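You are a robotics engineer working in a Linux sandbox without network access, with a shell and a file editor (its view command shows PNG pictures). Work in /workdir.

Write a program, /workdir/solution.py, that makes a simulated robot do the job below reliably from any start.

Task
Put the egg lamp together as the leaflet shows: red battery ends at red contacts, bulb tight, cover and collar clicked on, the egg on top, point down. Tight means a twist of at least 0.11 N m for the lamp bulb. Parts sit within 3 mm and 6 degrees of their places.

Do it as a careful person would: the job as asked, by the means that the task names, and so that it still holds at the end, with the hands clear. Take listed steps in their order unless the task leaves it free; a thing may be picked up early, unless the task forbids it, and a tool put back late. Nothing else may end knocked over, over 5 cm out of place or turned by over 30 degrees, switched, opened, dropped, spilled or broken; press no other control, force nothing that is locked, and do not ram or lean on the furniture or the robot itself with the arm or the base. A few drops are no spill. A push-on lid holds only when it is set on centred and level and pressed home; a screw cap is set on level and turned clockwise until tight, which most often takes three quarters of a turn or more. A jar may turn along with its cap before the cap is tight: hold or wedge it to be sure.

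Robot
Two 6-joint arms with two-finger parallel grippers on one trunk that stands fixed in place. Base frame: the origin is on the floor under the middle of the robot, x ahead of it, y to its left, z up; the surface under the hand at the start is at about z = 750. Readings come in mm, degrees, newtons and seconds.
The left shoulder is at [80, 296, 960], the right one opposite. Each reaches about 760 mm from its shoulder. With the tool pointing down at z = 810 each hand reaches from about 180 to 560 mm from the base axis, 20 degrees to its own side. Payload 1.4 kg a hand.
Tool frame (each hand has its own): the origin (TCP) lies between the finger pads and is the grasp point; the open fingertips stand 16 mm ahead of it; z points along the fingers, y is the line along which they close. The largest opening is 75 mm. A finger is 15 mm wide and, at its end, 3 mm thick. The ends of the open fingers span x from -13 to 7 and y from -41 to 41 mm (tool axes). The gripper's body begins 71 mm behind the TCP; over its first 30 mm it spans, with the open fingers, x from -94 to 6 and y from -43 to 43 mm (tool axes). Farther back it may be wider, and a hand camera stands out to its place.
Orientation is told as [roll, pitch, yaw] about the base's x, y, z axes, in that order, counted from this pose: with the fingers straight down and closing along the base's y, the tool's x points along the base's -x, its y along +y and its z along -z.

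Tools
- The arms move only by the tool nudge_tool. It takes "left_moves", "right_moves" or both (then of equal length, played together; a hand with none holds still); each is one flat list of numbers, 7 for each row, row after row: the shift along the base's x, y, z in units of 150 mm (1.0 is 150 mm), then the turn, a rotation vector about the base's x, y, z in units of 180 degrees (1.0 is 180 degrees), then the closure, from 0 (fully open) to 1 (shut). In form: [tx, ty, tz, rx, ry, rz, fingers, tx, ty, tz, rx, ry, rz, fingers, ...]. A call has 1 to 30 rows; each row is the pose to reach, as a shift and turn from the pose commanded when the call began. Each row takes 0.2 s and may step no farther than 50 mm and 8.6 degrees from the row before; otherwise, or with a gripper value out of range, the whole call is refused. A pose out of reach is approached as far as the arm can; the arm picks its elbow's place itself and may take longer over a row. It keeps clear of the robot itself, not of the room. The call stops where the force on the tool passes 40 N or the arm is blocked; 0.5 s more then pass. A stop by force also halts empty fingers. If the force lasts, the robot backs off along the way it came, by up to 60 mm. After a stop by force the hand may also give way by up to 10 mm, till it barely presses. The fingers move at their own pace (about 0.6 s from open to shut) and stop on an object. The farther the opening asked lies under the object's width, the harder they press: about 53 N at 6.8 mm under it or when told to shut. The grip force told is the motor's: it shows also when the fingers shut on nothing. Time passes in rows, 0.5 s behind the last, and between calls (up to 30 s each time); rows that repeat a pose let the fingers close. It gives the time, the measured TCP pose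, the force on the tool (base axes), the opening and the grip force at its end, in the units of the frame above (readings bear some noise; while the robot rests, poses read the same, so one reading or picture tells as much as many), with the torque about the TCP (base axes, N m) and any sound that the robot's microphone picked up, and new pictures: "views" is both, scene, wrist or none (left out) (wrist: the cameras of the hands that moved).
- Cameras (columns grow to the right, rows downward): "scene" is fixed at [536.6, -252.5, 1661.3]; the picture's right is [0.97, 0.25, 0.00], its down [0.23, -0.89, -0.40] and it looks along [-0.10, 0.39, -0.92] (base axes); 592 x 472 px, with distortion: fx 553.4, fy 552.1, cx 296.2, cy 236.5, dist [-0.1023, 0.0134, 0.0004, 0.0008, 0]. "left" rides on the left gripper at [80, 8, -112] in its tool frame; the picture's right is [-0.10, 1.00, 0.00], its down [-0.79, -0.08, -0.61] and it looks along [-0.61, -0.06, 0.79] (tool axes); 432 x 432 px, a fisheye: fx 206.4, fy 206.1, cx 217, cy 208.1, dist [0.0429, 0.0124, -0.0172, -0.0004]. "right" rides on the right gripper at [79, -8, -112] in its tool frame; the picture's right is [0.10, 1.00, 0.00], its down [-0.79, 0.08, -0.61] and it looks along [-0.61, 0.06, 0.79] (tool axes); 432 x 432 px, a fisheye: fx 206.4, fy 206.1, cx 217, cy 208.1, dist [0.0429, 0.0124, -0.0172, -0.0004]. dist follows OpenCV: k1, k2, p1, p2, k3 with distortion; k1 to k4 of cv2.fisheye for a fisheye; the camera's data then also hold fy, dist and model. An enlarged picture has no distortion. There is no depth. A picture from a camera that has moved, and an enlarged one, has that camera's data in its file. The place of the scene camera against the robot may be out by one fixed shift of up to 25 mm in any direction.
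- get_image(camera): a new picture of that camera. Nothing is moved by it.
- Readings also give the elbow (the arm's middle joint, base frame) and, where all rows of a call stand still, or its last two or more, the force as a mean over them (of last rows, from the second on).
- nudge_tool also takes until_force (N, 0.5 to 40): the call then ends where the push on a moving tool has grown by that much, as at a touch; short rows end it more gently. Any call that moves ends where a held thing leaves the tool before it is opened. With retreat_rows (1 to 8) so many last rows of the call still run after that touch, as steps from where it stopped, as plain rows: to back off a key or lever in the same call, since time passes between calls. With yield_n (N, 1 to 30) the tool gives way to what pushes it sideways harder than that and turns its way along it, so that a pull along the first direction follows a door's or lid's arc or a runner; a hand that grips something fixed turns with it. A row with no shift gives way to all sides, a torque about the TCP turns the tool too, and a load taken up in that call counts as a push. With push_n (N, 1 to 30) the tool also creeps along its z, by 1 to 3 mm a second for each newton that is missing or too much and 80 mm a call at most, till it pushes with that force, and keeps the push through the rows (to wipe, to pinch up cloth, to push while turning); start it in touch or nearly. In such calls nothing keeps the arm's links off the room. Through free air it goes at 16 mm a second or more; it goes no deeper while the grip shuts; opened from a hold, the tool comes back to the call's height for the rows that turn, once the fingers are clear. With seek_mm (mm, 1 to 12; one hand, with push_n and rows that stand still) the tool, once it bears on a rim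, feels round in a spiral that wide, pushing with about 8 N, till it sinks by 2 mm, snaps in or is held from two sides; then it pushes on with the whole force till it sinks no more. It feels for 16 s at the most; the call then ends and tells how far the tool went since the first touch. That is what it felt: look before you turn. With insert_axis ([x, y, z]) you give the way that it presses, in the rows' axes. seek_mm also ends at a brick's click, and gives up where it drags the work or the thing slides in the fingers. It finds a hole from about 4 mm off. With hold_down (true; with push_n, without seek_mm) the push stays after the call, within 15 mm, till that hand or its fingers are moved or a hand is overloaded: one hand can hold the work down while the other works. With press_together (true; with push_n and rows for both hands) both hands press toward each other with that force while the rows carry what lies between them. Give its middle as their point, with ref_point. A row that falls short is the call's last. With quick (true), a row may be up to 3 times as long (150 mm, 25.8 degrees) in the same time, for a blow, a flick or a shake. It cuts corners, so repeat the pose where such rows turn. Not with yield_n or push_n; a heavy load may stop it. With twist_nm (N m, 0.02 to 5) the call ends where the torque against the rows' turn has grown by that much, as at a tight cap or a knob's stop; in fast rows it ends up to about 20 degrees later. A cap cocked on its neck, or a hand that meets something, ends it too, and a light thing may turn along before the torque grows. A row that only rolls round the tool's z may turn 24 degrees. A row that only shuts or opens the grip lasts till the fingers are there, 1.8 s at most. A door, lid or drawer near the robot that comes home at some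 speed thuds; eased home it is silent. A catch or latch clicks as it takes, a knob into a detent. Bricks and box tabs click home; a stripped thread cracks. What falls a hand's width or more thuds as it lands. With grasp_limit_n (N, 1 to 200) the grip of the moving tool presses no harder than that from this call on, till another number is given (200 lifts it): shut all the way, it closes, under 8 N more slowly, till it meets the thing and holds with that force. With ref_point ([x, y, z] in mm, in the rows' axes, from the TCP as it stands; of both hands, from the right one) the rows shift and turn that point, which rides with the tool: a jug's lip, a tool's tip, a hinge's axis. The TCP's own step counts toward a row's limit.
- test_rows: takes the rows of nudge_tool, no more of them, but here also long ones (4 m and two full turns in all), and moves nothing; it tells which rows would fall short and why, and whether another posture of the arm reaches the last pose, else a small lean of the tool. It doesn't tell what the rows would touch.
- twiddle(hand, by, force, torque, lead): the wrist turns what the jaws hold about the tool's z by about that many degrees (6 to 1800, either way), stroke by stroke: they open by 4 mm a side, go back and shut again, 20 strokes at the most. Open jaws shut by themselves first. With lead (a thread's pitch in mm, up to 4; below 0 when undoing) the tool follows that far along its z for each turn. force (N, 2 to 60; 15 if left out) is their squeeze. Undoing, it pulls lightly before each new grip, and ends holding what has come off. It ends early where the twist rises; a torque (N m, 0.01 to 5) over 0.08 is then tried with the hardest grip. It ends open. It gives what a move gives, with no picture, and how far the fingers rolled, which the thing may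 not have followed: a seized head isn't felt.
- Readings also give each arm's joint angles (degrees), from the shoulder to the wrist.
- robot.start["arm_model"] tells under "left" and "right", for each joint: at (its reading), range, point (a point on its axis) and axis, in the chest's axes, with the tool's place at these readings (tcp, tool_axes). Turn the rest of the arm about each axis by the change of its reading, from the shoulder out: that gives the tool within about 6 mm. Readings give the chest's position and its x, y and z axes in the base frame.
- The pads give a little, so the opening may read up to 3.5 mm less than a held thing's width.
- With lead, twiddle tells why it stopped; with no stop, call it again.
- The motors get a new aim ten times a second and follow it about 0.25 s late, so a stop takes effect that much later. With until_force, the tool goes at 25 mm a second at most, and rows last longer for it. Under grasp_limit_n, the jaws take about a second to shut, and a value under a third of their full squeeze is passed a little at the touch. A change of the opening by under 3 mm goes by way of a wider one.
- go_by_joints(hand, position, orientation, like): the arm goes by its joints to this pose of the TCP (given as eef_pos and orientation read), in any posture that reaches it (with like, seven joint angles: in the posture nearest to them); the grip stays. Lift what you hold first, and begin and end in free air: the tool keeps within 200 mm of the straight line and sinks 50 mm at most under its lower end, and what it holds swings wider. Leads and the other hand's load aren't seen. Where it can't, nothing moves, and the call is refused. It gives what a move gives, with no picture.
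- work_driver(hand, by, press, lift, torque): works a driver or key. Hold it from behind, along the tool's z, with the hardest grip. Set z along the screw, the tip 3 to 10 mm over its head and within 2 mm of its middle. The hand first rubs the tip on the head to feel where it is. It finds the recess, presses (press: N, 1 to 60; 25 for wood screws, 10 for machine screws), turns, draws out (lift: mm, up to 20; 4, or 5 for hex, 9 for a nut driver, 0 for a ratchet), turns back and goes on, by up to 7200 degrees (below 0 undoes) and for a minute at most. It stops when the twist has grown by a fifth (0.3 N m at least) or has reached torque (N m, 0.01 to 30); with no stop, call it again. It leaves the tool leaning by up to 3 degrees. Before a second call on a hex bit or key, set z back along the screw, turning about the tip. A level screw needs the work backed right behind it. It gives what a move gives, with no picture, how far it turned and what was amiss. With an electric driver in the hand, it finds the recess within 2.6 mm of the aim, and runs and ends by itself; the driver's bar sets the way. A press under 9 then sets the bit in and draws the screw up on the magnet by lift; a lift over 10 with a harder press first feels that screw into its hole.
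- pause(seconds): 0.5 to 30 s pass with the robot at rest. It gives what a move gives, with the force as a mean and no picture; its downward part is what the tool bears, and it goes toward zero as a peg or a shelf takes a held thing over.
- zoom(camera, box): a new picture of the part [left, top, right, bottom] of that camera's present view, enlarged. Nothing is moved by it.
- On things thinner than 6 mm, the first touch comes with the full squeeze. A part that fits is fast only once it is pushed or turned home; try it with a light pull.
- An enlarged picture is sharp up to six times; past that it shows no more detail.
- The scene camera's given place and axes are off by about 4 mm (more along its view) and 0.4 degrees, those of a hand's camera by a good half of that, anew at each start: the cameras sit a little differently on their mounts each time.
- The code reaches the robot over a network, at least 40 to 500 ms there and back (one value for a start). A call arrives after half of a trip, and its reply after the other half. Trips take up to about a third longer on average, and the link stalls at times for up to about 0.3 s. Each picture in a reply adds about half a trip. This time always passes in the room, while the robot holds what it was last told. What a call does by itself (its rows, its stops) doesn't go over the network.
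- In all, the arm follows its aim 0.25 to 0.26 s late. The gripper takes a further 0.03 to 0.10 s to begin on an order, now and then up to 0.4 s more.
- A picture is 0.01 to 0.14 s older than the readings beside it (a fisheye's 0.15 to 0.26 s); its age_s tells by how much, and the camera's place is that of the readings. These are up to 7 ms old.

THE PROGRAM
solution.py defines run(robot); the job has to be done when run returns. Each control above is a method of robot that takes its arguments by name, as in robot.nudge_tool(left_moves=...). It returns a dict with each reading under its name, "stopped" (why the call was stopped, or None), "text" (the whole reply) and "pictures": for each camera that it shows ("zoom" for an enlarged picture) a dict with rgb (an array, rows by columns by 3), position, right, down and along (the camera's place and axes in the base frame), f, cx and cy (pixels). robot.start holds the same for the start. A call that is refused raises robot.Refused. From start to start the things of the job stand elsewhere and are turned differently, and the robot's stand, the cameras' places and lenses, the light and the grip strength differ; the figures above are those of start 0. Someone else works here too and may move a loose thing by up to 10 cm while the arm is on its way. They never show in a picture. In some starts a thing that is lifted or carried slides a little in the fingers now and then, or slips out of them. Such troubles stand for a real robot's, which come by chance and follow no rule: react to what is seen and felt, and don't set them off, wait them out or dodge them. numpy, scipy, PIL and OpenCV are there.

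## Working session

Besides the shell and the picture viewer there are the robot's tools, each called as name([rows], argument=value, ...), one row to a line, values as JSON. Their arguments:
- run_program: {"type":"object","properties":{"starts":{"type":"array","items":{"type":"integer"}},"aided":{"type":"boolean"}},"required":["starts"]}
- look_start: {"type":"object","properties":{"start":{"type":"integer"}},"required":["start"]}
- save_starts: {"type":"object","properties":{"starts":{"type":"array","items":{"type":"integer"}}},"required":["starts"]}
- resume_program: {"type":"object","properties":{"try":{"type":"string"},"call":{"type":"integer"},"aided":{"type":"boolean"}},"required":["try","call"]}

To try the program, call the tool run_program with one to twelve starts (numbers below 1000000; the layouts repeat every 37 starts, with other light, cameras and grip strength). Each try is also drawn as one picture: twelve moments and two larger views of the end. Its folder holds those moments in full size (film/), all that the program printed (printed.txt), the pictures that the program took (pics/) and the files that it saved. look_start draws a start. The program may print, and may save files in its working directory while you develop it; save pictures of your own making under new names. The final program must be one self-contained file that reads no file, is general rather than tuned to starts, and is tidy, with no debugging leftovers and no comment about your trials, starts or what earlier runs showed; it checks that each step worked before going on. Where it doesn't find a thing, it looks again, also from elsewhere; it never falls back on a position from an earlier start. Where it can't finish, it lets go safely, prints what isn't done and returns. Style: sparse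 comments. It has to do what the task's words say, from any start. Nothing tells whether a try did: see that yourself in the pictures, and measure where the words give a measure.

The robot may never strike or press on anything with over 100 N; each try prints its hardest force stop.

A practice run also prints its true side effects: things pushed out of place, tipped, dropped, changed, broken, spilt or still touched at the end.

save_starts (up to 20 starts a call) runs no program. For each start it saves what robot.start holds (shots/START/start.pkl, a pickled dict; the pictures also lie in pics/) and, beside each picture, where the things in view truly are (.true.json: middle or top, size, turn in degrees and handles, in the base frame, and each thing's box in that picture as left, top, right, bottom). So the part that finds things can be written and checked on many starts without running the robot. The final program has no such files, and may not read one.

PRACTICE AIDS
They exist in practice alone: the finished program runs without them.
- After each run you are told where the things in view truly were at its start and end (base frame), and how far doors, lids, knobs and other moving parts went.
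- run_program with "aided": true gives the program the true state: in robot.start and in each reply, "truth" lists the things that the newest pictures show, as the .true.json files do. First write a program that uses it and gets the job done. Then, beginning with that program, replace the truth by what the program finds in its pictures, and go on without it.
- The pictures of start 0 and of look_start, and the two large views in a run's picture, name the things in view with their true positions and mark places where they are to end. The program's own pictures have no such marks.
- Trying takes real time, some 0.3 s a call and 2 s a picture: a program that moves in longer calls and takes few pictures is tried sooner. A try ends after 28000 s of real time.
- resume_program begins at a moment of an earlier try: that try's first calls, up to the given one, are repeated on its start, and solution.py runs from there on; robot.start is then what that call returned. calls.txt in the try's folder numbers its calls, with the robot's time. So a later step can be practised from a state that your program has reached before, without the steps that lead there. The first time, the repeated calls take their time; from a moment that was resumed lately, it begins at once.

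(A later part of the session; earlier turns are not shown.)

```bash
cd /workdir && cat src/g_see.py src/h_plan.py
```

```text
# ---------------------------------------------------------------- looking

def levelled(T):
    return pose([T[0, 3], T[1, 3], TABLE], rz(yaw_of(T)))


def heading(hand, point):
    d = point - shoulder(hand)
    return math.degrees(math.atan2(d[1], d[0]))


def span(hand, points):
    return np.linalg.norm((points - shoulder(hand))[..., :2], axis=-1)


class Watcher:
    """Keeps track of where the things and the hands truly are."""

    def __init__(self, robot):
        self.robot, self.belief = robot, Belief()
        self.scene, self.left, self.right = SceneCamera(robot), Arm(robot, "left"), Arm(robot, "right")
        self.board, self.base, self.scale = Thing("board"), Thing("base"), Thing("scale")
        self.parts = [Thing(n) for n in ("collar", "battery", "battery", "lens", "cover", "chimney", "egg", "bulb")]
        self.mounted, self.fixed = {}, []
        self.redness = {1: 0.0, -1: 0.0}
        self.table_edge = None
        self.belief.reset(self.scene, spread(10, 0.4))
        for arm in (self.left, self.right):
            self.belief.reset(arm, Arm.UNKNOWN)

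    def others(self, *but):
        return [t for t in [self.board, self.base, self.scale] + self.parts if t.T is not None and t not in but]

    def looks_of(self, thing):
        """The shape to seek for a thing, and the screens that may hide it."""
        own = self.fixed if thing is self.base else []
        shape = Assembly([(thing.shape, pose())] + [(part.shape, self.mounted[part]) for part in own])
        return shape, [(t.shape, t.T) for t in self.others(thing, *own)]

    def ground(self, middle, reach, step):
        """A lattice of places on the table and the board."""
        P = lattice([middle[0], middle[1], TABLE], reach, step)
        if self.board.T is not None:
            inset = ([125, 155] - abs(apply(inv(self.board.T), P)[:, :2])).min(1)
            P[:, 2] += BOARD_TOP * ramp(inset, -20, 5)
        return P

    def put(self, thing, T, doubt):
        thing.T = T
        self.belief.reset(thing, doubt)

    def carry_mounted(self):
        for part, place in self.mounted.items():
            part.T = self.base.T @ place

    def read_contacts(self, view):
        """Gather, for each battery bay, how much redder its +x contact looks than the other."""
        for bay in self.redness:
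            tabs = np.array([[(BAY_X + end * 27.8, bay * BAY_Y + y, z) for y in (-3, 3) for z in (36, 44)] for end in (1, -1)])
            red = sample(colour(view, "red"), view.project(apply(self.base.T, tabs)))[..., 0].mean(1)
            self.redness[bay] += red[0] - red[1]

    def fade_play(self, arm):
        """An arm's play is new once it has moved some way."""
        d = difference(arm.T, arm.last_seen_from)
        share = math.exp(-(norm(d[:3]) + 3 * norm(d[3:]) + 3) / 150)
        arm.last_seen_from = arm.T
        first = self.belief.slots[arm].start + 9
        self.belief.blend(slice(first, first + 6), share, (1 - share ** 2) * Arm.PLAY)
        arm.errors[9:] *= share

    def sight(self, eye, view, thing, guesses=()):
        """Find the thing about where it is expected in that view and learn from it."""
        doubt = self.belief.relative(thing, eye)[1]
        reach = 3 * math.sqrt(np.linalg.eigvalsh(doubt[:3, :3]).max())
        step = max(reach / 8, 2.5 / view.scale(thing.T[:3, 3]))
        leans = product(*([0] if sd < 3.5 else [-1.5 * sd, 0, 1.5 * sd] for sd in np.sqrt(doubt.diagonal()[3:])))
        slants = [(rot(lean) @ thing.T[:3, :3], 0) for lean in leans]
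        shape, screens = self.looks_of(thing)
        guesses = guesses or likely_poses([view], shape, slants, lattice(thing.T[:3, 3], reach, step), step, 3)
        fit = best_fit([view], shape, guesses + [thing.T], doubt, min(2 * step, 6), screens, thing.T, 0.88)
        if fit.score < 0.5 or difference(fit.T, thing.T) @ np.linalg.solve(doubt, difference(fit.T, thing.T)) > 36:
            return False
        self.belief.update(thing, eye, fit)
        eye.place(view)
        if thing is self.base and not self.mounted:
            self.read_contacts(view)
        if thing in self.mounted:
            self.mounted[thing] = inv(self.base.T) @ thing.T
        self.carry_mounted()
        return True

    def search(self, thing, views, middle, reach):
        """Seek the thing within `reach` of a place, in each way that it can rest."""
        kind, best = thing.kind, Fit(0.0, None, None)
        places = self.ground(middle, reach, kind.step)
        shape, screens = self.looks_of(thing)
        for other in self.others(thing, self.board, *self.mounted):
            places = places[other.shape.bounds.distance(apply(inv(other.T), places + 12 * UP)) > 0]
        for rest in kind.rests:
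            guesses = likely_poses(views, shape, rest, places, kind.step, 5)
            fit = best_fit(views, shape, guesses, thing.doubt(10, 10) + spread(3, 0.3), kind.step, screens, enough=0.7)
            best = fit if fit.score > best.score else best
            if best.score > 0.7:
                break
        if best.score > 0.45:
            self.put(thing, levelled(best.T) if kind.lean < 0.1 else best.T, thing.doubt(3, 4))
        return best.score > 0.45

    def find_board(self, view):
        """The board fixes the frame in which everything else is placed."""
        kind = self.board.kind
        guesses = likely_poses([view], kind.shape, kind.rests[0], self.ground((450, 0), 450, kind.step), kind.step, 12)
        fit = best_fit([view], kind.shape, guesses, spread(15, (0.4, 0.4, 10)), kind.step)
        if fit.score > 0.55:
            self.put(self.board, levelled(fit.T), spread(0.02, 0.01))
            self.scene.T = self.board.T @ inv(fit.T) @ self.scene.T
            self.sight(self.scene, self.scene.place(view), self.board)
        return fit.score > 0.55

    def find_table_edge(self, views):
        """The table's edge runs somewhere in front of the board."""
        line = Shape([], [[(-150, 0, 0), (400, 0, 0)]], 12.0)
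        places = apply(self.board.T, np.outer(np.arange(150, 350, 4), [0, -1, 0]))
        slants = [(self.board.T[:3, :3] @ rz(a), 0) for a in np.arange(-30, 31, 1.5)]
        fit = best_fit(views, line, likely_poses(views, line, slants, places, 4, 4), spread((5, 5, 1), (0.1, 0.1, 2)), 4)
        self.table_edge = fit.T if fit.score > 0.35 else self.board.T @ pose((0, -165, 0))

    def align_fingers(self, arm, views):
        """Correct where the camera sits on the hand, from the fingers' edges."""
        for view in views:
            view.T, view.screens = arm.given_mount, []
        shape = finger_edges(75)
        places = np.concatenate([lattice(UP * z, 10, 1) for z in range(-8, 9, 2)])
        guesses = likely_poses(views, shape, upright(0), places, 1, 4)
        fit = best_fit(views, shape, guesses, spread(4, 0.05), 1.5, expected=pose())
        if fit.score > 0.45:
            arm.mount = inv(fit.T) @ arm.given_mount
        return fit.score > 0.45

    def register(self, arm, view):
        """Learn the arm's errors from the board, even where they are still large."""
        arm.place(view)
        self.fade_play(arm)
        arm.place(view)
        (shape, screens), T = self.looks_of(self.board), self.board.T
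        slants = [(rot([a, b, c]) @ T[:3, :3], 0) for a in (-6, 0, 6) for b in (-6, 0, 6) for c in range(-9, 10, 3)]
        places = np.concatenate([lattice(T[:3, 3] + unit(T[:3, 3] - view.T[:3, 3]) * d, 80, 6) for d in (-24, 0, 24)])
        fit = best_fit([view], shape, likely_poses([view], shape, slants, places, 6, 6) + [T], spread(30, 5), 8, screens)
        return fit.score > 0.5 and self.sight(arm, view, self.board, [fit.T])

    def look(self, arm, thing, view=None, shift=2.5, turn=1.5):
        """Measure the thing afresh with the hand's camera; False if it is not about where it was."""
        self.fade_play(arm)
        self.belief.blend(self.belief.slots[thing], float(thing not in self.mounted), thing.doubt(shift, turn))
        return self.sight(arm, arm.place(view) if view else arm.zoom(thing.skin()), thing)

    def look_at_load(self, arm, view=None):
        """Measure how the thing lies in the fingers; False if it isn't there."""
        thing = arm.load
        view = arm.place(view) if view else arm.zoom(apply(arm.T @ arm.grasp, thing.shape.skin))
        R = arm.T[:3, :3]
        doubt = spread((3, 0.7, 3), (2, 8, 2), R)
        screens = self.looks_of(thing)[1]
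        fit = refine([view], thing.shape, thing.T, doubt, 2.0, screens)
        if fit.score < 0.75:
            slants = [(rot(R[:, 1] * a) @ thing.T[:3, :3], 0) for a in range(-24, 25, 4)]
            places = thing.T[:3, 3] + lattice((0, 0, 0), 14, 1) @ R[:, [0, 2, 1]].T
            other = best_fit([view], thing.shape, likely_poses([view], thing.shape, slants, places, 1, 5), doubt, 1.5, screens, thing.T)
            fit = other if other.score > fit.score else fit
        if fit.score > 0.45:
            arm.grasp, thing.T = inv(arm.T) @ fit.T, fit.T
        return fit.score > 0.45


# ---------------------------------------------------------------- planning grips and ways

# `point` of the thing comes to lie at `pad` of the tool, with the fingertips no lower than `floor`.
Grip = namedtuple("Grip", "width point pad floor force spins", defaults=(range(0, 360, 10),))
GRIPS = {
    "battery": [Grip(26, (0, 0, 0), (-0.5, 0, 10), -99, 30)],
    "cover": [Grip(11.6, (0, 0, 18), (-2, 0, 8), 10.5, 200, (90, 270)), Grip(40.6, (0, 0, 18), (-2, 0, 8), 10.5, 200, (0, 180))],
    "bulb": [Grip(30, (0, 0, 9), (0, 0, 6), -99, 25)],
    "chimney": [Grip(54, (0, 0, 24), (-3, 0, 5), -99, 30)],
    "lens": [Grip(47, (0, 0, 6), (-1, 0, 11.5), 1.5, 25)],
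    "collar": [Grip(56, (0, 0, 3), (-2, 0, 8), -7, 25)],
    "egg": [Grip(45, (0, 0, 3), (-3, 0, 6), -99, 10)],
}
BOSS_GRIP = Grip(47, SOCKET + 36 * UP, (-1, 0, 10), PLATE + 3, 200)
TAB_GRIPS = [Grip(width, (BAY_X + x, y, 45), (-0.5, 0, 10), 38, 200, [a + half for a in spins for half in (0, 180)])
             for width, spins in ((14, range(-30, 31, 10)), (2, (80, 90, 100))) for x in (-27.8, 27.8) for y in (-BAY_Y, BAY_Y)]
RISE = {"battery": 30, "cover": 32, "bulb": 20, "chimney": 27, "lens": 19, "collar": 19, "egg": 20, "base": 0}

Stand = namedtuple("Stand", "cost hold opening")
Transfer = namedtuple("Transfer", "cost arm grip pick")


def hold_pose(grip, lean, spin):
    """The tool's pose in the frame of the thing that it holds."""
    R = rz(spin) @ ry(-lean) @ FINGERS_DOWN
    p = grip.point - R @ grip.pad
    lowest = p[2] + min(R[2] @ corner for corner in ((6, 0, 16), (-7, 0, 16), (-28, 0, -11)))
    return pose(p + UP * max(0.0, grip.floor - lowest), R)


def backed(T, by):
    return shifted(T, -by * T[:3, 2])


def stand_off(thing, hold):
    """How far the tool must draw back for its fingertips to be clear of the thing."""
    skin = apply(inv(hold), thing.shape.skin)
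    return 24 - skin[(abs(skin[:, 0]) < 20) & (abs(skin[:, 1]) < 45), 2].min(initial=0)


def tilt_of(tool):
    return math.degrees(math.acos(np.clip(-tool[2, 2], -1, 1)))


class Planner(Watcher):
    """Chooses grips and free ways among the things."""

    def gap(self, points, *ignored):
        """The least distance from the points to the table and the things, up to 30 mm."""
        least = min(30.0, points[:, 2].min() - TABLE)
        for thing in self.others(*ignored):
            local = apply(inv(thing.T), points)
            local = local[thing.shape.bounds.distance(local) < least]
            if len(local):
                least = min(least, thing.shape.distance(local).min())
        return least

    def best_stand(self, arm, thing, T, grip, holds, bound=99.0):
        """The best of the holds for taking or leaving the thing at pose T, if any is feasible."""
        ranked = []
        for hold in holds:
            tool = T @ hold
            if tilt_of(tool) < 85 and arm.room(tool) > 3:
                away = [tool, shifted(tool, RISE[thing.name] * UP), backed(tool, stand_off(thing, hold))]
                room = min(arm.room(P) for P in away)
                slope = math.degrees(math.asin(tool[2, 1]))
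                cost = ((tilt_of(tool) - 10) / 18) ** 2 + (slope / 15) ** 2 + (max(0, 25 - room) / 15) ** 2
                if room > 3:
                    ranked.append((cost + (arm.joints_for(tool)[5] / 120) ** 2, hold, away))
        best = Stand(bound, None, None)
        for cost, hold, (tool, risen, drawn) in sorted(ranked, key=lambda r: r[0]):
            if cost >= best.cost:
                break
            for opening in (min(75, round(grip.width + 18)), round(grip.width + 7)):
                skin = hand_shape(opening, True).skin
                gap = self.gap(np.concatenate([apply(P, skin) for P in (tool, between(tool, drawn, 0.3), drawn)]), thing)
                total = cost + (max(0, 8 - min(gap, opening - grip.width - 2)) / 4) ** 2
                if gap > 1.5 and total < best.cost and thing.shape.distance(apply(hold, skin)).min() > 2:
                    best = Stand(total, hold, opening)
        return best if best.hold is not None else None

    def transfer(self, thing, source, goal, arms, leans=range(-130, 131, 10)):
        """The best way for one of the arms to carry the thing between two poses in one grip."""
        best = Transfer(99.0, None, None, None)
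        for arm in arms:
            for grip in GRIPS[thing.name]:
                for lean in sorted(leans, key=lambda a: abs(a - 10)):
                    holds = [hold_pose(grip, lean, spin) for spin in grip.spins]
                    pick = self.best_stand(arm, thing, source, grip, holds, best.cost)
                    leave = pick and self.best_stand(arm, thing, goal, grip, holds, best.cost - pick.cost)
                    if leave:
                        best = Transfer(pick.cost + leave.cost, arm, grip, pick)
        return best

    def raised(self, arm, T, level):
        """The tool lifted to a level, and drawn in or tipped where it doesn't reach so high."""
        T = shifted(T, UP * max(0.0, level - T[2, 3]))
        out = rz(heading(arm.name, T[:3, 3]))
        for _ in range(30):
            q = arm.joints_for(T)
            if min(q[2], q[2] + arm.errors[2]) < JOINT_MIN[2]:
                T = shifted(T, -8 * out[:, 0])
            elif abs(q[3]) > JOINT_MAX[3]:
                T = stepped(T, np.r_[0, 0, 0, -2 * np.sign(q[3]) * out[:, 1]])
        return T

    def free_way(self, arm, goal, step):
        """Readings along the lowest way to the goal that keeps clear of everything."""
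        skin = hand_shape(round(arm.width if arm.load else max(arm.width, arm.opening)), True).skin
        if arm.load:
            skin = np.r_[skin, apply(arm.grasp, arm.load.shape.skin)]
        ends = [(T, self.gap(apply(T, skin), arm.load)) for T in (arm.aim, goal)]
        for level in np.arange(min(arm.aim[2, 3], goal[2, 3]) - 1, max(goal[2, 3], 1020), 15):
            corners = [arm.aim, self.raised(arm, arm.aim, level), self.raised(arm, goal, level), goal]
            legs = [arm.swing(A, B, step) for A, B in zip(corners, corners[1:])]
            way = [reading for leg in legs for reading in leg + leg[-1:] * (len(leg) > 1)]
            probes = (arm.true(P) for A, B in zip(corners, corners[1:]) for P in arm.swing(A, B, 12))
            if all(self.gap(apply(P, skin), arm.load) >= min([20] + [gap - 1.5 + 0.2 * norm(P[:2, 3] - T[:2, 3]) for T, gap in ends])
                   for P in probes):
                break
        return way

    def travel(self, arm, goal, rest=3):
        return arm.play(self.free_way(arm, goal, 22 if arm.load else 38), rest)

    def viewpoint(self, arm, target, distance, spin=0, tilt=0):
        """A high tool pose whose camera sees the target above the fingers."""
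        for tilt in range(tilt, 70, 3):
            R = rz(heading(arm.name, target)) @ ry(-tilt) @ rz(spin) @ FINGERS_DOWN
            T = pose(target - distance * R @ unit([-0.2, 0, 1]) - R @ arm.mount[:3, 3], R)
            T[2, 3] = max(T[2, 3], TABLE + 165)
            while self.gap(apply(T, hand_shape(75, True).skin), arm.load) < 30:
                T[2, 3] += 20
            if arm.room(T) > 4:
                break
        return T
```

```bash
cd /workdir && cat src/i_survey.py src/j_hands.py src/k_base.py
```

```text
# ---------------------------------------------------------------- moving the cameras about

PARKED = {"left": np.array([-30.0, -3, 108, 70, 90, -50]), "right": np.array([-25.0, -3, 108, 70, 90, -50])}


class Lost(Trouble):
    def __init__(self, thing):
        super().__init__("the %s is not where it was" % thing.name)
        self.thing = thing


class Surveyor(Planner):
    """Takes the hands' cameras to where they find things."""

    def park(self, arm):
        goal = arm.true(forward(arm.name, PARKED[arm.name]))
        if norm(difference(goal, arm.aim)) > 15:
            self.travel(arm, goal, 0)

    def use(self, arm):
        self.park(self.left if arm is self.right else self.right)

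    def calibrate(self, arm):
        """Look at the board from several postures; returns the views that could be placed."""
        middle, beside = self.board.T[:3, 3], apply(self.board.T, (130, -70, 0))
        if arm is self.left:
            stops = [(middle, 330, 0, 0), (middle, 270, 70, 0), (middle, 300, 0, 25), (middle, 270, -70, 0)]
        else:
            stops = [(middle, 330, 0, 0), (middle, 270, -70, 0), (beside, 300, 0, 25), (beside, 270, 60, 0)]
        stops += [(middle, 350, 35, 10), (middle, 350, -35, 10), (middle, 280, 0, 0)]
        self.use(arm)
        waiting, placed, fingers, aligned = [View(self.robot.start["pictures"][arm.name])], [], [], False
        for i, stop in enumerate(stops):
            if i > 3 and len(placed) > 3:
                break
            self.travel(arm, self.viewpoint(arm, *stop), 4)
            waiting.append(arm.snap())
            if not aligned:
                fingers.append(arm.zoom(apply(arm.T, [(6, 41, 15), (6, -41, 15), (6, 45, -11), (6, -45, -11)])))
                aligned = i > 0 and self.align_fingers(arm, fingers)
            while aligned and waiting:
                view = waiting.pop(0)
                if self.register(arm, view):
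                    placed.append(view)
                    if self.base.T is not None:
                        self.sight(arm, view, self.base)
        if len(placed) < 3:
            raise Trouble("the %s hand's camera does not find the board" % arm.name)
        return placed[-4:]

    def survey(self):
        for arm in (self.left, self.right):
            self.park(arm)
        view = self.scene.snap()
        if not self.find_board(view):
            raise Trouble("the board is not in sight")
        middle = self.board.T[:3, 3]
        self.search(self.base, [view], middle, 480)
        views = self.calibrate(self.left)
        near = self.calibrate(self.right) + [self.scene.place(view)]
        self.find_table_edge(near)
        self.search(self.scale, near[-3:], apply(self.board.T, (450, -50, 0)), 220)
        for part in self.parts:
            self.search(part, views + near, middle, 380)
        for thing in [self.base] + self.parts:
            if thing.T is None:
                self.refind(thing)

    def refind(self, thing):
        """Seek a thing that has moved, first near its old place and then farther off, from more viewpoints."""
        middle = np.r_[(self.board if thing.T is None else thing).T[:2, 3], TABLE]
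        arm = min((self.left, self.right), key=lambda a: span(a.name, middle) + 100 * bool(a.load))
        self.use(arm)
        views = []
        for spin, distance, reach in ((-30, 280, 0), (30, 280, 150), (0, 350, 300), (None, None, 480)):
            if distance:
                self.travel(arm, self.viewpoint(arm, middle, distance, spin))
            else:
                self.park(arm)
            views.append((arm if distance else self.scene).snap())
            if reach and self.search(thing, views, middle, reach):
                self.mounted.pop(thing, None)
                self.carry_mounted()
                return
        raise Trouble("the %s is not to be found" % thing.name)

    def inspect(self, arm, part):
        """Measure how the part sits on the base."""
        view = arm.zoom(np.r_[part.skin(), self.base.skin()])
        if not self.look(arm, self.base, view):
            raise Lost(self.base)
        if not self.look(arm, part, view, 4, 8):
            raise Lost(part)


# ---------------------------------------------------------------- handling things

FINGERTIP = np.array([5.0, 0, 16])


def spins_of(thing):
    """The turns about its own axis that leave the thing looking the same."""
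    return (0, 180) if thing.name == "cover" else range(0, 360, 5)


def clicked(arm):
    return "snap" in arm.heard or "click" in arm.heard


class Handler(Surveyor):
    """Takes, sets down, presses and turns things."""

    def take(self, arm, thing, grip, stand):
        """Close the fingers on the thing, following it by sight."""
        self.use(arm)
        planned, back = thing.T, stand_off(thing, stand.hold)
        arm.opening = stand.opening
        self.travel(arm, backed(thing.T @ stand.hold, back))
        if not self.look(arm, thing):
            raise Lost(thing)
        moved = difference(thing.T, planned)
        if norm(moved[:3]) > 8 or norm(moved[3:]) > 10:
            raise Trouble("the %s has moved" % thing.name)
        T = thing.T @ stand.hold
        arm.slide(*[backed(T, back - 3)] * 2, T, step=5, rest=3)
        if norm(arm.T[:3, 3] - T[:3, 3]) > 7:
            raise Trouble("the fingers do not get round the %s" % thing.name)
        if self.look(arm, thing) and norm((thing.T @ stand.hold - T)[:3, 3]) > 1:
            arm.slide(thing.T @ stand.hold, step=3, rest=2)
        grasp = inv(arm.T) @ thing.T
        arm.close(grip.force)
        if not max(0.8, grip.width - 5) < arm.width < grip.width + 3:
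            raise Trouble("the fingers missed the %s" % thing.name)
        arm.load, arm.grip, arm.grasp = thing, grip, shifted(grasp, (0, -apply(grasp, grip.point)[1], 0))

    def release(self, arm, opening):
        thing, hold = arm.load, inv(arm.grasp)
        arm.relax()
        self.put(thing, arm.T @ arm.grasp, thing.doubt(1, 2))
        arm.open(opening)
        arm.slide(backed(arm.aim, stand_off(thing, hold)), step=5, rest=2)

    def pick(self, thing, transfer):
        arm = transfer.arm
        self.take(arm, thing, transfer.grip, transfer.pick)
        self.mounted.pop(thing, None)
        arm.slide(shifted(arm.aim, RISE[thing.name] * UP), step=6, rest=2)
        if not self.look_at_load(arm):
            raise Lost(thing)

    def leaving_stand(self, arm, goal):
        holds = [pose(R=rz(a)) @ inv(arm.grasp) for a in spins_of(arm.load)]
        return self.best_stand(arm, arm.load, goal, arm.grip, holds)

    def set_down(self, arm, support, place, stand, rise):
        """Lower the held thing by sight to a place in the support's frame."""
        thing, place = arm.load, place @ stand.hold @ arm.grasp

        def tool(height):
            return shifted(support.T @ place, height * UP + aside) @ inv(arm.grasp)

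        def measure():
            view = arm.zoom(np.r_[apply(arm.T @ arm.grasp, thing.shape.skin), support.skin()])
            if not self.look_at_load(arm, view) and not self.look_at_load(arm):
                raise Lost(thing)
            if not self.look(arm, support, view) and support is self.base:
                raise Lost(support)

        def sinks_to(height):
            arm.slide(tool(height), step=3, rest=1)
            return arm.T[2, 3] - tool(max(height, 0))[2, 3] < 4

        aside = np.zeros(3)
        self.travel(arm, tool(rise + 4))
        for offset in (0, 1.2, -1.2):
            aside = offset * unit((arm.T - arm.camera())[:3, 3] * (1, 1, 0))
            for height in (rise - 3, rise - 5):
                measure()
                arm.slide(tool(height), step=4, rest=3)
            if sinks_to(rise - 15) and sinks_to(-2):
                return
            arm.slide(tool(rise + 4), step=5, rest=3)
        raise Trouble("the %s does not go into its place" % thing.name)

    def click_home(self, arm):
        """Press down, harder and harder, until a catch is heard."""
        start = arm.aim
        for depth in (4, 9, 15, 22):
            if clicked(arm):
                break
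            arm.slide(shifted(start, -depth * UP), step=2, rest=1)
        return clicked(arm)

    def press(self, arm, part, top, opening):
        """Press a part home on both sides of its middle, with the fingertips under the wrist."""
        self.use(arm)
        R = rz(heading(arm.name, part.T[:3, 3])) @ ry(-11) @ FINGERS_DOWN

        def tool(height):
            return pose(part.T[:3, 3] + (top + height) * UP - R @ FINGERTIP, R)

        arm.opening = opening
        self.travel(arm, tool(30))
        self.inspect(arm, part)
        arm.slide(tool(26), tool(0), step=5, rest=2)
        arm.heard = ""
        heard = self.click_home(arm)
        arm.slide(tool(30), step=6, rest=3)
        return heard

    def screw(self, arm, bulb):
        """Turn the bulb clockwise, stroke by stroke, until it has twice held against the twist."""
        grip = GRIPS["bulb"][0]
        for _ in range(9):
            self.mounted[bulb] = pose(SOCKET + UP * self.mounted[bulb][2, 3])
            self.carry_mounted()
            free = [arm.room(bulb.T @ hold_pose(grip, 0, -a)) > 8 for a in range(0, 360, 5)]
            sweeps = [5 * (free[i:] + free[:i] + [False]).index(False) - 5 for i in range(len(free))]
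            sweep, stand = max(sweeps), Stand(0, hold_pose(grip, 0, -5 * np.argmax(sweeps)), 48)
            if sweep < 60:
                raise Trouble("the bulb is out of reach")
            self.take(arm, bulb, grip, stand)
            tight = self.turn(arm, sweep - 20, 0.15) and self.turn(arm, 25, 0.25)
            self.release(arm, stand.opening)
            arm.realign()
            self.inspect(arm, bulb)
            if tight:
                return
        raise Trouble("the bulb does not come tight")

    def turn(self, arm, by, twist):
        """Turn the held bulb down its thread; True if the twist stopped it."""
        axis, start = pose((arm.aim @ arm.grasp)[:3, 3]), arm.aim
        way = [axis @ pose(-UP * a / 90, rz(-a)) @ inv(axis) @ start for a in np.linspace(0, by, 2 + by // 7)[1:]]
        return "torque" in (arm.slide(*way, step=12, may_stop=True, twist_nm=twist)["stopped"] or "")


# ---------------------------------------------------------------- bringing the base within reach

class Mover(Handler):
    """Slides the base over the table to where the right hand can work on it."""

    def obstacles(self, things):
        """Points, as complex numbers, that the sliding base must keep clear of."""
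        points = [P[P[:, 2] < TABLE + 45] for P in (t.skin() for t in things)]
        points += [P + 18 * unit((P - t.T[:3, 3]) * (1, 1, 0)) for P, t in zip(points, things) if t in self.parts]
        points.append(apply(self.table_edge, np.outer(np.arange(-200, 600, 10), [1, 0, 0]) - (0, 8, 0)))
        return np.unique((np.concatenate(points)[:, :2] / 4).round() @ [4, 4j])

    def base_gaps(self, sockets, yaws, obstacles):
        """How far the base would be from the obstacles, with its socket at each of these places."""
        at = sockets[:, :2] @ [1, 1j]
        near = obstacles[abs(obstacles - at.mean()) < 360]
        local = (near - at[:, None]) * np.exp(-1j * np.radians(yaws))[..., None] + SOCKET[0]
        x, y = abs(local.real) - 85, abs(local.imag) - 57.5
        gaps = (np.hypot(np.maximum(x, 0), np.maximum(y, 0)) + np.minimum(np.maximum(x, y), 0)).min(1)
        return np.minimum(gaps, apply(inv(self.table_edge), sockets)[:, 1] - 40)

    def base_cost(self, sockets, yaw):
        bays = sockets + rz(yaw)[:, 0] * (BAY_X - SOCKET[0])
        return (np.maximum(span("right", sockets) - 425, 0) / 25) ** 2 + (np.maximum(span("right", bays) - 440, 0) / 40) ** 2

    def base_way(self, things):
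        """A way among these things that brings the base within easy reach, and what its end costs."""
        start, yaw, obstacles = apply(self.base.T, SOCKET), yaw_of(self.base.T), self.obstacles(things)
        places = lattice(apply(self.board.T, (230, -130, 0)), 170, 10)
        goals = []
        for turn in range(-180, 181, 15):
            gaps = self.base_gaps(places, np.array(yaw + turn), obstacles)
            costs = self.base_cost(places, yaw + turn) + abs(turn) / 60 + span("left", places) / 100 - np.minimum(gaps, 30) / 12
            goals += [(c, turn, p) for c, p in zip(costs[gaps > 12], places[gaps > 12])]
        first = self.base_gaps(start[None], np.array(yaw), obstacles)[0]
        t = np.linspace(0, 1, 21)
        for cost, turn, goal in sorted(goals, key=lambda g: g[0])[:150:3]:
            ways = []
            for via in lattice((start + goal) / 2, 60, 30):
                for delay, early, late in ((0, 0.4, 1), (0.3, 0, 1), (1, 0.25, 0.75), (2, 0, 0.5)):
                    P = np.outer((1 - t) ** 2, start) + np.outer(2 * t * (1 - t), via) + np.outer(t * t, goal)
                    yaws = yaw + turn * ramp(t, early, late)
                    spare = (self.base_gaps(P, yaws, obstacles) - np.minimum(first - 1 + 20 * t, 6))[1:].min()
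                    ways.append((min(spare, 6) - norm(via - (start + goal) / 2) / 60 - delay, spare, P, yaws))
            _, spare, P, yaws = max(ways, key=lambda w: w[0])
            if spare > 0:
                return cost, [pose(p, rz(a)) @ pose(-SOCKET) for p, a in zip(P, yaws)]
        return math.inf, None

    def drag_base(self, way, grips, most_lean):
        """Slide the base as far along the way as one grip allows; False if no grip reaches it."""
        arm, base, options = self.right, self.base, []
        for grip in grips:
            for hold in (hold_pose(grip, lean, spin) for lean in range(0, most_lean + 1, 5) for spin in grip.spins):
                count = next((i for i, T in enumerate(way) if min(arm.room(backed(T @ hold, 25)), arm.room(T @ hold)) < min(4 + i, 10)), len(way))
                stand = count > len(way) / 4 and self.best_stand(arm, base, base.T, grip, [hold])
                if stand:
                    options.append((stand.cost + 8 * (1 - count / len(way)), grip, stand, count))
        for _, grip, stand, count in sorted(options, key=lambda o: o[0]):
            skin = hand_shape(stand.opening, True).skin
            count = next((i for i, T in enumerate(way[:count]) if self.gap(apply(T @ stand.hold, skin), base, *self.mounted) < min(1 + i, 8)), count)
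            if count > len(way) / 4:
                self.take(arm, base, grip, stand)
                arm.slide(*[T @ stand.hold for T in way[1:count]], step=10, rest=2)
                self.release(arm, stand.opening)
                self.put(base, levelled(base.T), base.doubt(6, 5))
                self.carry_mounted()
                if not self.look(arm, base, arm.snap()):
                    raise Lost(base)
                return True
        return False

    def tow_base(self):
        """Pull a far base a little way in by whatever part of it is nearest."""
        start, obstacles = apply(self.base.T, SOCKET), self.obstacles(self.others(self.base, *self.mounted))
        inward, steps = heading("right", self.base.T[:3, 3]) + 180, np.arange(0, 81, 10)

        def merit(a):
            return min(20, self.base_gaps(start + np.outer(steps, rz(inward + a)[:, 0]), np.array(yaw_of(self.base.T)), obstacles)[2:].min()) - abs(a) / 8

        pull = rz(inward + max(range(-50, 51, 10), key=merit))[:, 0]
        if not self.drag_base([shifted(self.base.T, pull * d) for d in steps], [BOSS_GRIP] + TAB_GRIPS, 55):
            raise Trouble("the base is out of reach")
```

```bash
cd /workdir && cat src/l_job.py exp/harness.py exp/e8.py t3.py ed.py lg.sh
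```

```text
# ---------------------------------------------------------------- the job

HOMES = {"cover": pose((BAY_X, 0, 54)), "bulb": pose(SOCKET + 64 * UP), "chimney": pose(SOCKET + 67 * UP),
         "lens": pose(SOCKET + 106 * UP), "collar": pose(SOCKET + 117 * UP), "egg": pose(SOCKET + 145 * UP)}
BULB_TIGHT = pose(SOCKET + 57.7 * UP)
PRESSED_AT = {"cover": (7.3, 52), "collar": (11, 43)}


class Job(Mover):

    def draw_base_near(self):
        for _ in range(6):
            now = self.base_cost(apply(self.base.T, [SOCKET]), yaw_of(self.base.T))[0]
            if now < 1.5:
                return
            best, clear_way = self.base_way(self.others(self.base, *self.parts))
            if clear_way is None or now < self.base_cost(apply(clear_way[-1], [SOCKET]), yaw_of(clear_way[-1]))[0] * 1.3 + 1.5:
                return
            for arm in self.laden():
                self.lay_aside(arm, self.resting_places(arm.load))
            cost, way = self.base_way(self.others(self.base, *self.mounted))
            loose = [part for part in self.parts if part not in self.mounted]
            if cost > best + 2.5:
                self.move_aside(min(loose, key=lambda p: min(self.base.shape.bounds.distance(apply(inv(T), p.skin())).min() for T in clear_way)))
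            elif not self.drag_base(way, [BOSS_GRIP], 35):
                self.tow_base()

    def laden(self):
        return [arm for arm in (self.right, self.left) if arm.load]

    def resting_places(self, part):
        """Free places on the board, in its frame, where the part can be left for a while."""
        if part.name == "egg":
            R = (inv(self.board.T) @ part.T)[:3, :3]
            return [pose(EGG_RING + 39 * UP, rot(share * rotvec(swing(R[:, 2], UP))) @ R) for share in (1, 0.6, 0)]
        places = []
        for p in sorted(lattice((0, 0, BOARD_TOP), 170, 15), key=lambda p: span("right", apply(self.board.T, p))):
            if len(places) < 4 and abs(p[0]) < 85 and abs(p[1]) < 115 and all(norm(p[:2] - T[:2, 3]) > 25 for T in places):
                for R, height in part.kind.rests[0][::3]:
                    T = pose(p + height * UP, R)
                    skin = apply(self.board.T @ T, part.shape.skin)
                    if self.gap(skin[skin[:, 2] > TABLE + 21], part) > 12:
                        places.append(T)
        return places

    def lay_aside(self, arm, places):
        stands = [(self.leaving_stand(arm, self.board.T @ place), place) for place in places]
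        stands = [option for option in stands if option[0]]
        if not stands:
            raise Trouble("there is no place to leave the %s" % arm.load.name)
        stand, place = min(stands, key=lambda option: option[0].cost)
        self.set_down(arm, self.board, place, stand, 17)
        self.release(arm, stand.opening)

    def move_aside(self, part, goal=None, bound=90.0):
        """Move the part to the resting place from which the goal is best reached; False if that costs more than the bound."""
        options = []
        for place in self.resting_places(part):
            first = self.transfer(part, part.T, self.board.T @ place)
            then = 0 if goal is None or not first.arm else self.transfer(part, self.board.T @ place, goal).cost
            options.append((first.cost + then, first, place))
        cost, first, place = min(options, key=lambda option: option[0], default=(bound, None, None))
        if cost < bound:
            self.pick(part, first)
            self.lay_aside(first.arm, [place])
        return cost < bound

    def fetch(self, part, home):
        """Take the part up in a grip in which it can be left at its home; returns the arm and its stand there."""
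        for _ in range(5):
            for arm in self.laden():
                stand = arm.load is part and self.leaving_stand(arm, self.base.T @ home)
                if stand:
                    return arm, stand
                self.lay_aside(arm, self.resting_places(arm.load))
            direct = self.transfer(part, part.T, self.base.T @ home)
            if direct.cost < 4 or not self.move_aside(part, self.base.T @ home, direct.cost - 3):
                if not direct.arm:
                    break
                self.pick(part, direct)
        raise Trouble("no hand can bring the %s to its place" % part.name)

    def sits(self, part, home):
        """Whether the part was last seen in its place."""
        if part not in self.mounted:
            return False
        seen = self.mounted[part]
        off = seen[:3, 3] - home[:3, 3]
        lowest = -9 if part.name == "bulb" else -3.5
        return norm(off[:2]) < 3 and lowest < off[2] < 3.5 and angle(seen[:3, 2], home[:3, 2]) < 4.5

    def mount(self, part, home):
        fast = part.name not in PRESSED_AT
        if not self.sits(part, home):
            self.draw_base_near()
            arm, stand = self.fetch(part, home)
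            self.use(arm)
            arm.heard = ""
            self.set_down(arm, self.base, home, stand, RISE[part.name])
            fast = fast or self.click_home(arm)
            self.release(arm, stand.opening)
            self.mounted[part] = inv(self.base.T) @ part.T
            self.inspect(arm, part)
            if not self.sits(part, home):
                raise Trouble("the %s does not sit right" % part.name)
        if not fast and not self.press(self.right, part, *PRESSED_AT[part.name]):
            raise Trouble("the %s does not click" % part.name)
        if part.name == "bulb":
            home = BULB_TIGHT
            self.screw(self.right, part)
            if not self.sits(part, home):
                raise Trouble("the bulb sticks before it is home")
        self.mounted[part] = home
        self.fixed.append(part)

    def recover(self, trouble):
        """Free the hands of whatever they touch, and find what was lost."""
        lost = [trouble.thing] if isinstance(trouble, Lost) else []
        for arm in (self.right, self.left):
            arm.relax()
            if arm.load and (arm.load in lost + [self.base, *self.mounted] or arm.width < arm.grip.width - 6):
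                arm.load.T = levelled(arm.T @ arm.grasp) if arm.load is self.base else arm.T @ arm.grasp
                lost, arm.load = [arm.load], None
            if not arm.load and not arm.opening:
                arm.open(arm.width + 12)
            if self.gap(apply(arm.T, hand_shape(round(arm.width), True).skin), arm.load) < 8:
                arm.slide(shifted(arm.T, 30 * UP) if arm.load else backed(arm.T, 35), step=5, rest=2)
            arm.realign()
        for thing in lost:
            self.refind(thing)

    def steps(self):
        named = {part.name: part for part in self.parts}
        bays = [pose((BAY_X, bay * BAY_Y, 43), ry(math.copysign(90, red))) for bay, red in self.redness.items()]
        batteries = [part for part in self.parts if part.name == "battery"]
        return list(zip(batteries, bays)) + [(named[name], home) for name, home in HOMES.items()]

    def persist(self, action, *arguments):
        for attempts_left in range(5, -1, -1):
            try:
                return action(*arguments)
            except Trouble as trouble:
                if not attempts_left:
                    raise
                self.recover(trouble)

    def work(self):
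        self.survey()
        self.persist(self.draw_base_near)
        for part, home in self.steps():
            self.persist(self.mount, part, home)


import pickle, time, builtins, traceback
np.set_printoptions(precision=1,suppress=True,linewidth=220)
_lf=open(globals().get('OUT','out.txt'),'w');_t0=time.time();DRAW=globals().get('DRAW')
def log(*a): builtins.print(*a,file=_lf,flush=True)
class Rec:
    def __init__(s,robot):
        global RB;RB=s
        s.robot=robot;s.log=[];s.Refused=robot.Refused;s.start=robot.start;s.truth={};s.n=-1;s.job=None
        s.add('start',{},robot.start);s.board=s.truth.get('board')
    def add(s,name,kw,r):
        s.n+=1
        d={k:v for k,v in r.items() if k!='pictures'}
        d['pictures']={c:{k:(v if k!='rgb' else cv2.imencode('.png',np.asarray(v,np.uint8))[1]) for k,v in p.items()} for c,p in r.get('pictures',{}).items()}
        if DRAW is None:
            with open('log.pkl','ab') as f:pickle.dump((name,kw,d),f)
        new={}
        for t in r.get('truth') or []: new.setdefault({'white duck egg':'egg','boiled egg':'x'}.get(t['name'],t['name'].split()[-1]),[]).append(t)
        if r.get('pictures'): s.truth.update(new)
    def __getattr__(s,name):
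        def f(**kw):
            r=getattr(s.robot,name)(**kw);s.add(name,kw,r)
            if name in('twiddle','pause'): log(s.n,name,kw,extra(r))
            return r
        return f
def extra(r):
    return ' | '.join(l for l in r['text'].split('\n') if not l.startswith(('left_','right_','chest','clock','left joints','right joints')) and l.strip())
def told(th,T=None):
    "believed minus true centre, true tilt and yaw"
    J=RB.job;T=th.T if T is None else T
    if not RB.board or th.name not in RB.truth or T is None or J.board.T is None:return ''
    b=RB.board[0];A=pose(b['centre'][:2]+[750],rz(b['yaw']))@inv(J.board.T);T=A@T
    p=T[:3,3]+UP*{'base':24.5,'board':15,'scale':9}.get(th.name,0);t=min(RB.truth[th.name],key=lambda t:norm(p-t['centre']))
    return f"|err {p-t['centre']} tilt {angle(T[:3,2],UP):.1f} true {t['centre']} t{t['tilt']} y{t['yaw']}"
def patch(cls,name,after):
    old=getattr(cls,name)
    def f(*a,**k):
        r=old(*a,**k);after(r,*a,**k);return r
    setattr(cls,name,f)
_refine=refine;FITS=[]
def refine(views,shape,T,doubt,slack,screens=(),expected=None):
    f=_refine(views,shape,T,doubt,slack,screens,expected);FITS.append((f,views,shape,screens,T if expected is None else expected,[(v.T,v.screens) for v in views]));return f
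def fits(tag):
    if not FITS:return 'nofit'
    f,views,shape,screens,T,st=max(FITS,key=lambda f:f[0].score);sc=sorted((round(g[0].score,2) for g in FITS),reverse=True)[:3];FITS.clear()
    if DRAW is None and len(views)==1 and tag.split()[0] in('sight','load'):
        names={id(k.shape):n for n,k in KINDS.items()};J=RB.job;arm=min((J.left,J.right),key=lambda a:norm(a.camera()[:3,3]-st[0][0][:3,3]));mem=getattr(shape,'members',[(shape,0)])
        with open('fits.pkl','ab') as o:pickle.dump(dict(n=RB.n,tag=tag+f' {f.score:.2f}',name=names[id(mem[0][0])],members=[(names[id(s)],X) for s,X in mem[1:]],T=f.T,prior=T,cam=st[0][0],hand=(arm.width,st[0][1][0][1]) if st[0][1] else None,arm=arm.name,screens=[(names[id(s)],X) for s,X in screens]),o)
    if DRAW: DRAW(RB.n,tag+f' {f.score:.2f}',views,st,shape,f.T,screens)
    return f'{sc} d{difference(f.T,T)}'
def on_play(r,arm,readings,rest=0,may_stop=False,**k):
    log(RB.n,f"t{r['clock']:.0f}/{time.time()-_t0:.0f}",arm.name[0],len(readings),'at',arm.T[:3,3],'q',arm.joints_for(arm.T).round().astype(int),'lag',difference(arm.reading,readings[-1]),'F',r[arm.name+'_wrist_force'],'w',arm.width,r[arm.name+'_gripper_force'],k or '',extra(r)[:300])
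patch(Arm,'play',on_play)
patch(Watcher,'sight',lambda r,s,eye,view,th,*a,**k:log('  ',RB.n,'sight',eye.name,th.name,r,fits('sight '+th.name),told(th)))
patch(Watcher,'search',lambda r,s,th,*a,**k:log('  ',RB.n,'search',th.name,r,fits('search '+th.name),told(th)))
patch(Watcher,'look_at_load',lambda r,s,arm,*a,**k:log('  ',RB.n,'load',r,fits('load'),'in hand',arm.grasp[:3,3],(arm.grasp[:3,2]*57.3),told(arm.load) if arm.load else ''))
patch(Watcher,'align_fingers',lambda r,s,arm,*a:log('  ',RB.n,'fingers',arm.name,r,fits('fingers')))
patch(Watcher,'find_table_edge',lambda r,s,*a:log('  ',RB.n,'edge',fits('edge'),yaw_of(s.table_edge),s.table_edge[:2,3].sum()))
patch(Watcher,'register',lambda r,s,arm,v:log('  ',RB.n,'register',r,fits('reg'),arm.errors))
def before(cls,name,g):
    old=getattr(cls,name)
    def f(*a,**k):g(*a,**k);return old(*a,**k)
    setattr(cls,name,f)
before(Handler,'take',lambda s,arm,th,g,st:log('  ',RB.n,'TAKE',th.name,arm.name,g.width,'cost %.1f'%st.cost,'lean',round(tilt_of(st.hold)),'tilt',round(tilt_of(th.T@st.hold)),st.opening))
before(Job,'recover',lambda s,t:log('  ',RB.n,'TROUBLE',t))
patch(Handler,'set_down',lambda r,s,arm,sup,place,*a,**k:log('  ',RB.n,'SET',arm.load.name,'at',(inv(sup.T)@arm.T@arm.grasp)[:3,3],'want',place[:3,3]))
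patch(Surveyor,'inspect',lambda r,s,arm,part,*a,**k:log('  ',RB.n,'CHECK',part.name,s.mounted[part][:3,3],s.mounted[part][:3,2]*57.3,'TRUE',truerel(part)))
patch(Mover,'base_way',lambda r,s,*a:log('   way',round(r[0],1),r[1] and (r[1][-1][:2,3],round(yaw_of(r[1][0])),round(yaw_of(r[1][-1])))))
def truerel(th):
    if 'base' not in RB.truth or th.name not in RB.truth:return ''
    b=RB.truth['base'][0];B=inv(pose(b['centre'][:2]+[750],rz(b['yaw'])))
    return [(apply(B,t['centre']).round(1).tolist(),t['tilt'],wrap(t['yaw']-b['yaw'])) for t in RB.truth[th.name] if norm(apply(B,t['centre']))<200]
def members(j): return [j.scene,j.left,j.right,j.board,j.base,j.scale]+j.parts
def checkpoint(j,tag):
    M=members(j);ix=M.index
    st=dict(P=j.belief.P,slots={ix(m):v for m,v in j.belief.slots.items()},mounted={ix(m):v for m,v in j.mounted.items()},
        fixed=[ix(m) for m in j.fixed],job={k:v for k,v in vars(j).items() if k in('redness','table_edge')},board=RB.board,
        lens={c:{**{k:v for k,v in p.items() if k!='rgb'},'shape':np.shape(p['rgb'])} for c,p in RB.first['pictures'].items()},
        M=[{k:v for k,v in vars(m).items() if k in('T','errors','opening','command','given_mount','mount','last_seen_from')} for m in M])
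    log('CHECKPOINT',tag,RB.n)
    if DRAW is None:pickle.dump(st,open(f'state_{RB.n}.pkl','wb'))
def start_job(rb):
    "a fresh job, or the saved one when resuming"
    if 'STATE' not in globals():
        rb.first=rb.start;return Job(rb),False
    import base64,zlib
    st=pickle.loads(zlib.decompress(base64.b64decode(STATE)))
    rb.first=rb.start={**rb.start,'pictures':{c:{**p,'rgb':np.zeros(p['shape'],np.uint8)} for c,p in st['lens'].items()}};rb.board=st['board']
    j=Job(rb);M=members(j);j.belief.P=st['P'];j.belief.slots={M[i]:v for i,v in st['slots'].items()};j.mounted={M[i]:v for i,v in st['mounted'].items()}
    vars(j).update(st['job']);j.fixed=[M[i] for i in st['fixed']]
    for m,d in zip(M,st['M']):vars(m).update(d)
    return j,True
_init=Watcher.__init__
def _i(s,*a):RB.job=s;_init(s,*a)
Watcher.__init__=_i
_run=globals().get('run')
def run(robot):
    rb=Rec(robot)
    try: (globals().get('experiment') or _run)(rb)
    except Exception: log(traceback.format_exc());builtins.print(traceback.format_exc().split('\n')[-2][:150])
    log('END',RB.n,round(time.time()-_t0))
def experiment(robot):
    j,resumed=start_job(robot)
    if not resumed: j.survey();checkpoint(j,'survey')
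    j.persist(j.draw_base_near);checkpoint(j,'base')
    for part,home in j.steps():
        if part in j.fixed:continue
        j.persist(j.mount,part,home);checkpoint(j,part.name)
    j.park(j.right);j.park(j.left);j.scene.snap()
    for p in j.parts:log('FINAL',p.name,truerel(p))
# planner feasibility on saved layouts, with true places
import sys
from dev import *
def world(s):
    st=pickle.load(open(f'shots/{s}/start.pkl','rb'))
    class R: start=st
    j=Job(R)
    def flat(t):return pose(t['centre'][:2]+[750],rz(t['yaw']))
    for th in (j.board,j.base,j.scale):
        t=tr(s,th.name)
        if t:th.T=flat(t[0])
    j.table_edge=pose((170,30,750),rz(-45))
    j.table_edge=pose(apply(j.board.T,(0,-230,0)),rz(-45))
    k=0
    for p in j.parts:
        t=tr(s,p.name)
        if not t: print('missing',p.name);continue
        t=t[k if p.name=='battery' else 0] if p.name!='egg' else tr(s,'duck egg')[0];k+=p.name=='battery'
        p.T=pose(t['centre'],rz(t['yaw'])@(ry(90) if p.name=='battery' else ry(t['tilt']) if p.name=='egg' else np.eye(3)))
    j.redness={1:-1,-1:1}
    return j
def show(t): return f'{t.cost:.1f} {t.arm and t.arm.name[0]} lean {t.arm and round(tilt_of(t.pick.hold))}'
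if __name__=='__main__':
  for s in map(int,sys.argv[1:]):
    j=world(s);t0=time.time()
    c,w=j.base_way(j.others(j.base));fc,fw=j.base_way(j.others(j.base,*j.parts));w=fw if fc<c-2.5 else w
    print(s,'cost %.1f %.1f'%(c,fc),'from',j.base.T[:2,3].round(),round(yaw_of(j.base.T)),'to',w[-1][:2,3].round(),round(yaw_of(w[-1])),'sock',round(span('right',apply(j.base.T,SOCKET))),round(span('right',apply(w[-1],SOCKET))),'t%.0f'%(time.time()-t0))
    j.base.T=w[-1];out=[]
    if fc<c-2.5: j.parts[6].T=j.board.T@pose(EGG_RING+38.5*UP)
    for p,home in j.steps():
        t0=time.time();t=j.transfer(p,p.T,j.base.T@home);o=f'{p.name} {show(t)}'
        if t.cost>4:
            R=[(j.transfer(p,p.T,j.board.T@pl),j.transfer(p,j.board.T@pl,j.base.T@home)) for pl in j.resting_places(p)]
            if R: a,b=min(R,key=lambda r:r[0].cost+r[1].cost);o+=f' [relay {show(a)} + {show(b)}]'
        out.append(o+' t%.0f'%(time.time()-t0));p.T=j.base.T@home;j.mounted[p]=home
    print('   ','; '.join(out),flush=True)
def edit(p,*pairs):
    s=open(p).read()
    for a,b in pairs:
        if isinstance(a,tuple):
            i=s.index(a[0]);j=s.index(a[1],i) if a[1] else len(s);s=s[:i]+b+s[j:]
        else:
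            assert a in s,(p,a);s=s.replace(a,b)
    open(p,'w').write(s)
#!/bin/sh
# lg.sh run from to
awk -v a=$2 -v b=$3 '{n=$1+0; if(n>0)c=n} c>=a && c<=b' runs/$(echo $1 | sed 's/_/_start/')/out.txt | sed -E 's/ +/ /g; s/\[ /[/g; s/ \]/]/g; s/ t[0-9]+\/[0-9]+//; s/np.float64//g; s/\. / /g; s/\.\]/]/g; s/\.0,/,/g; s/\.0\]/]/g' | cut -c1-${4:-200}
```

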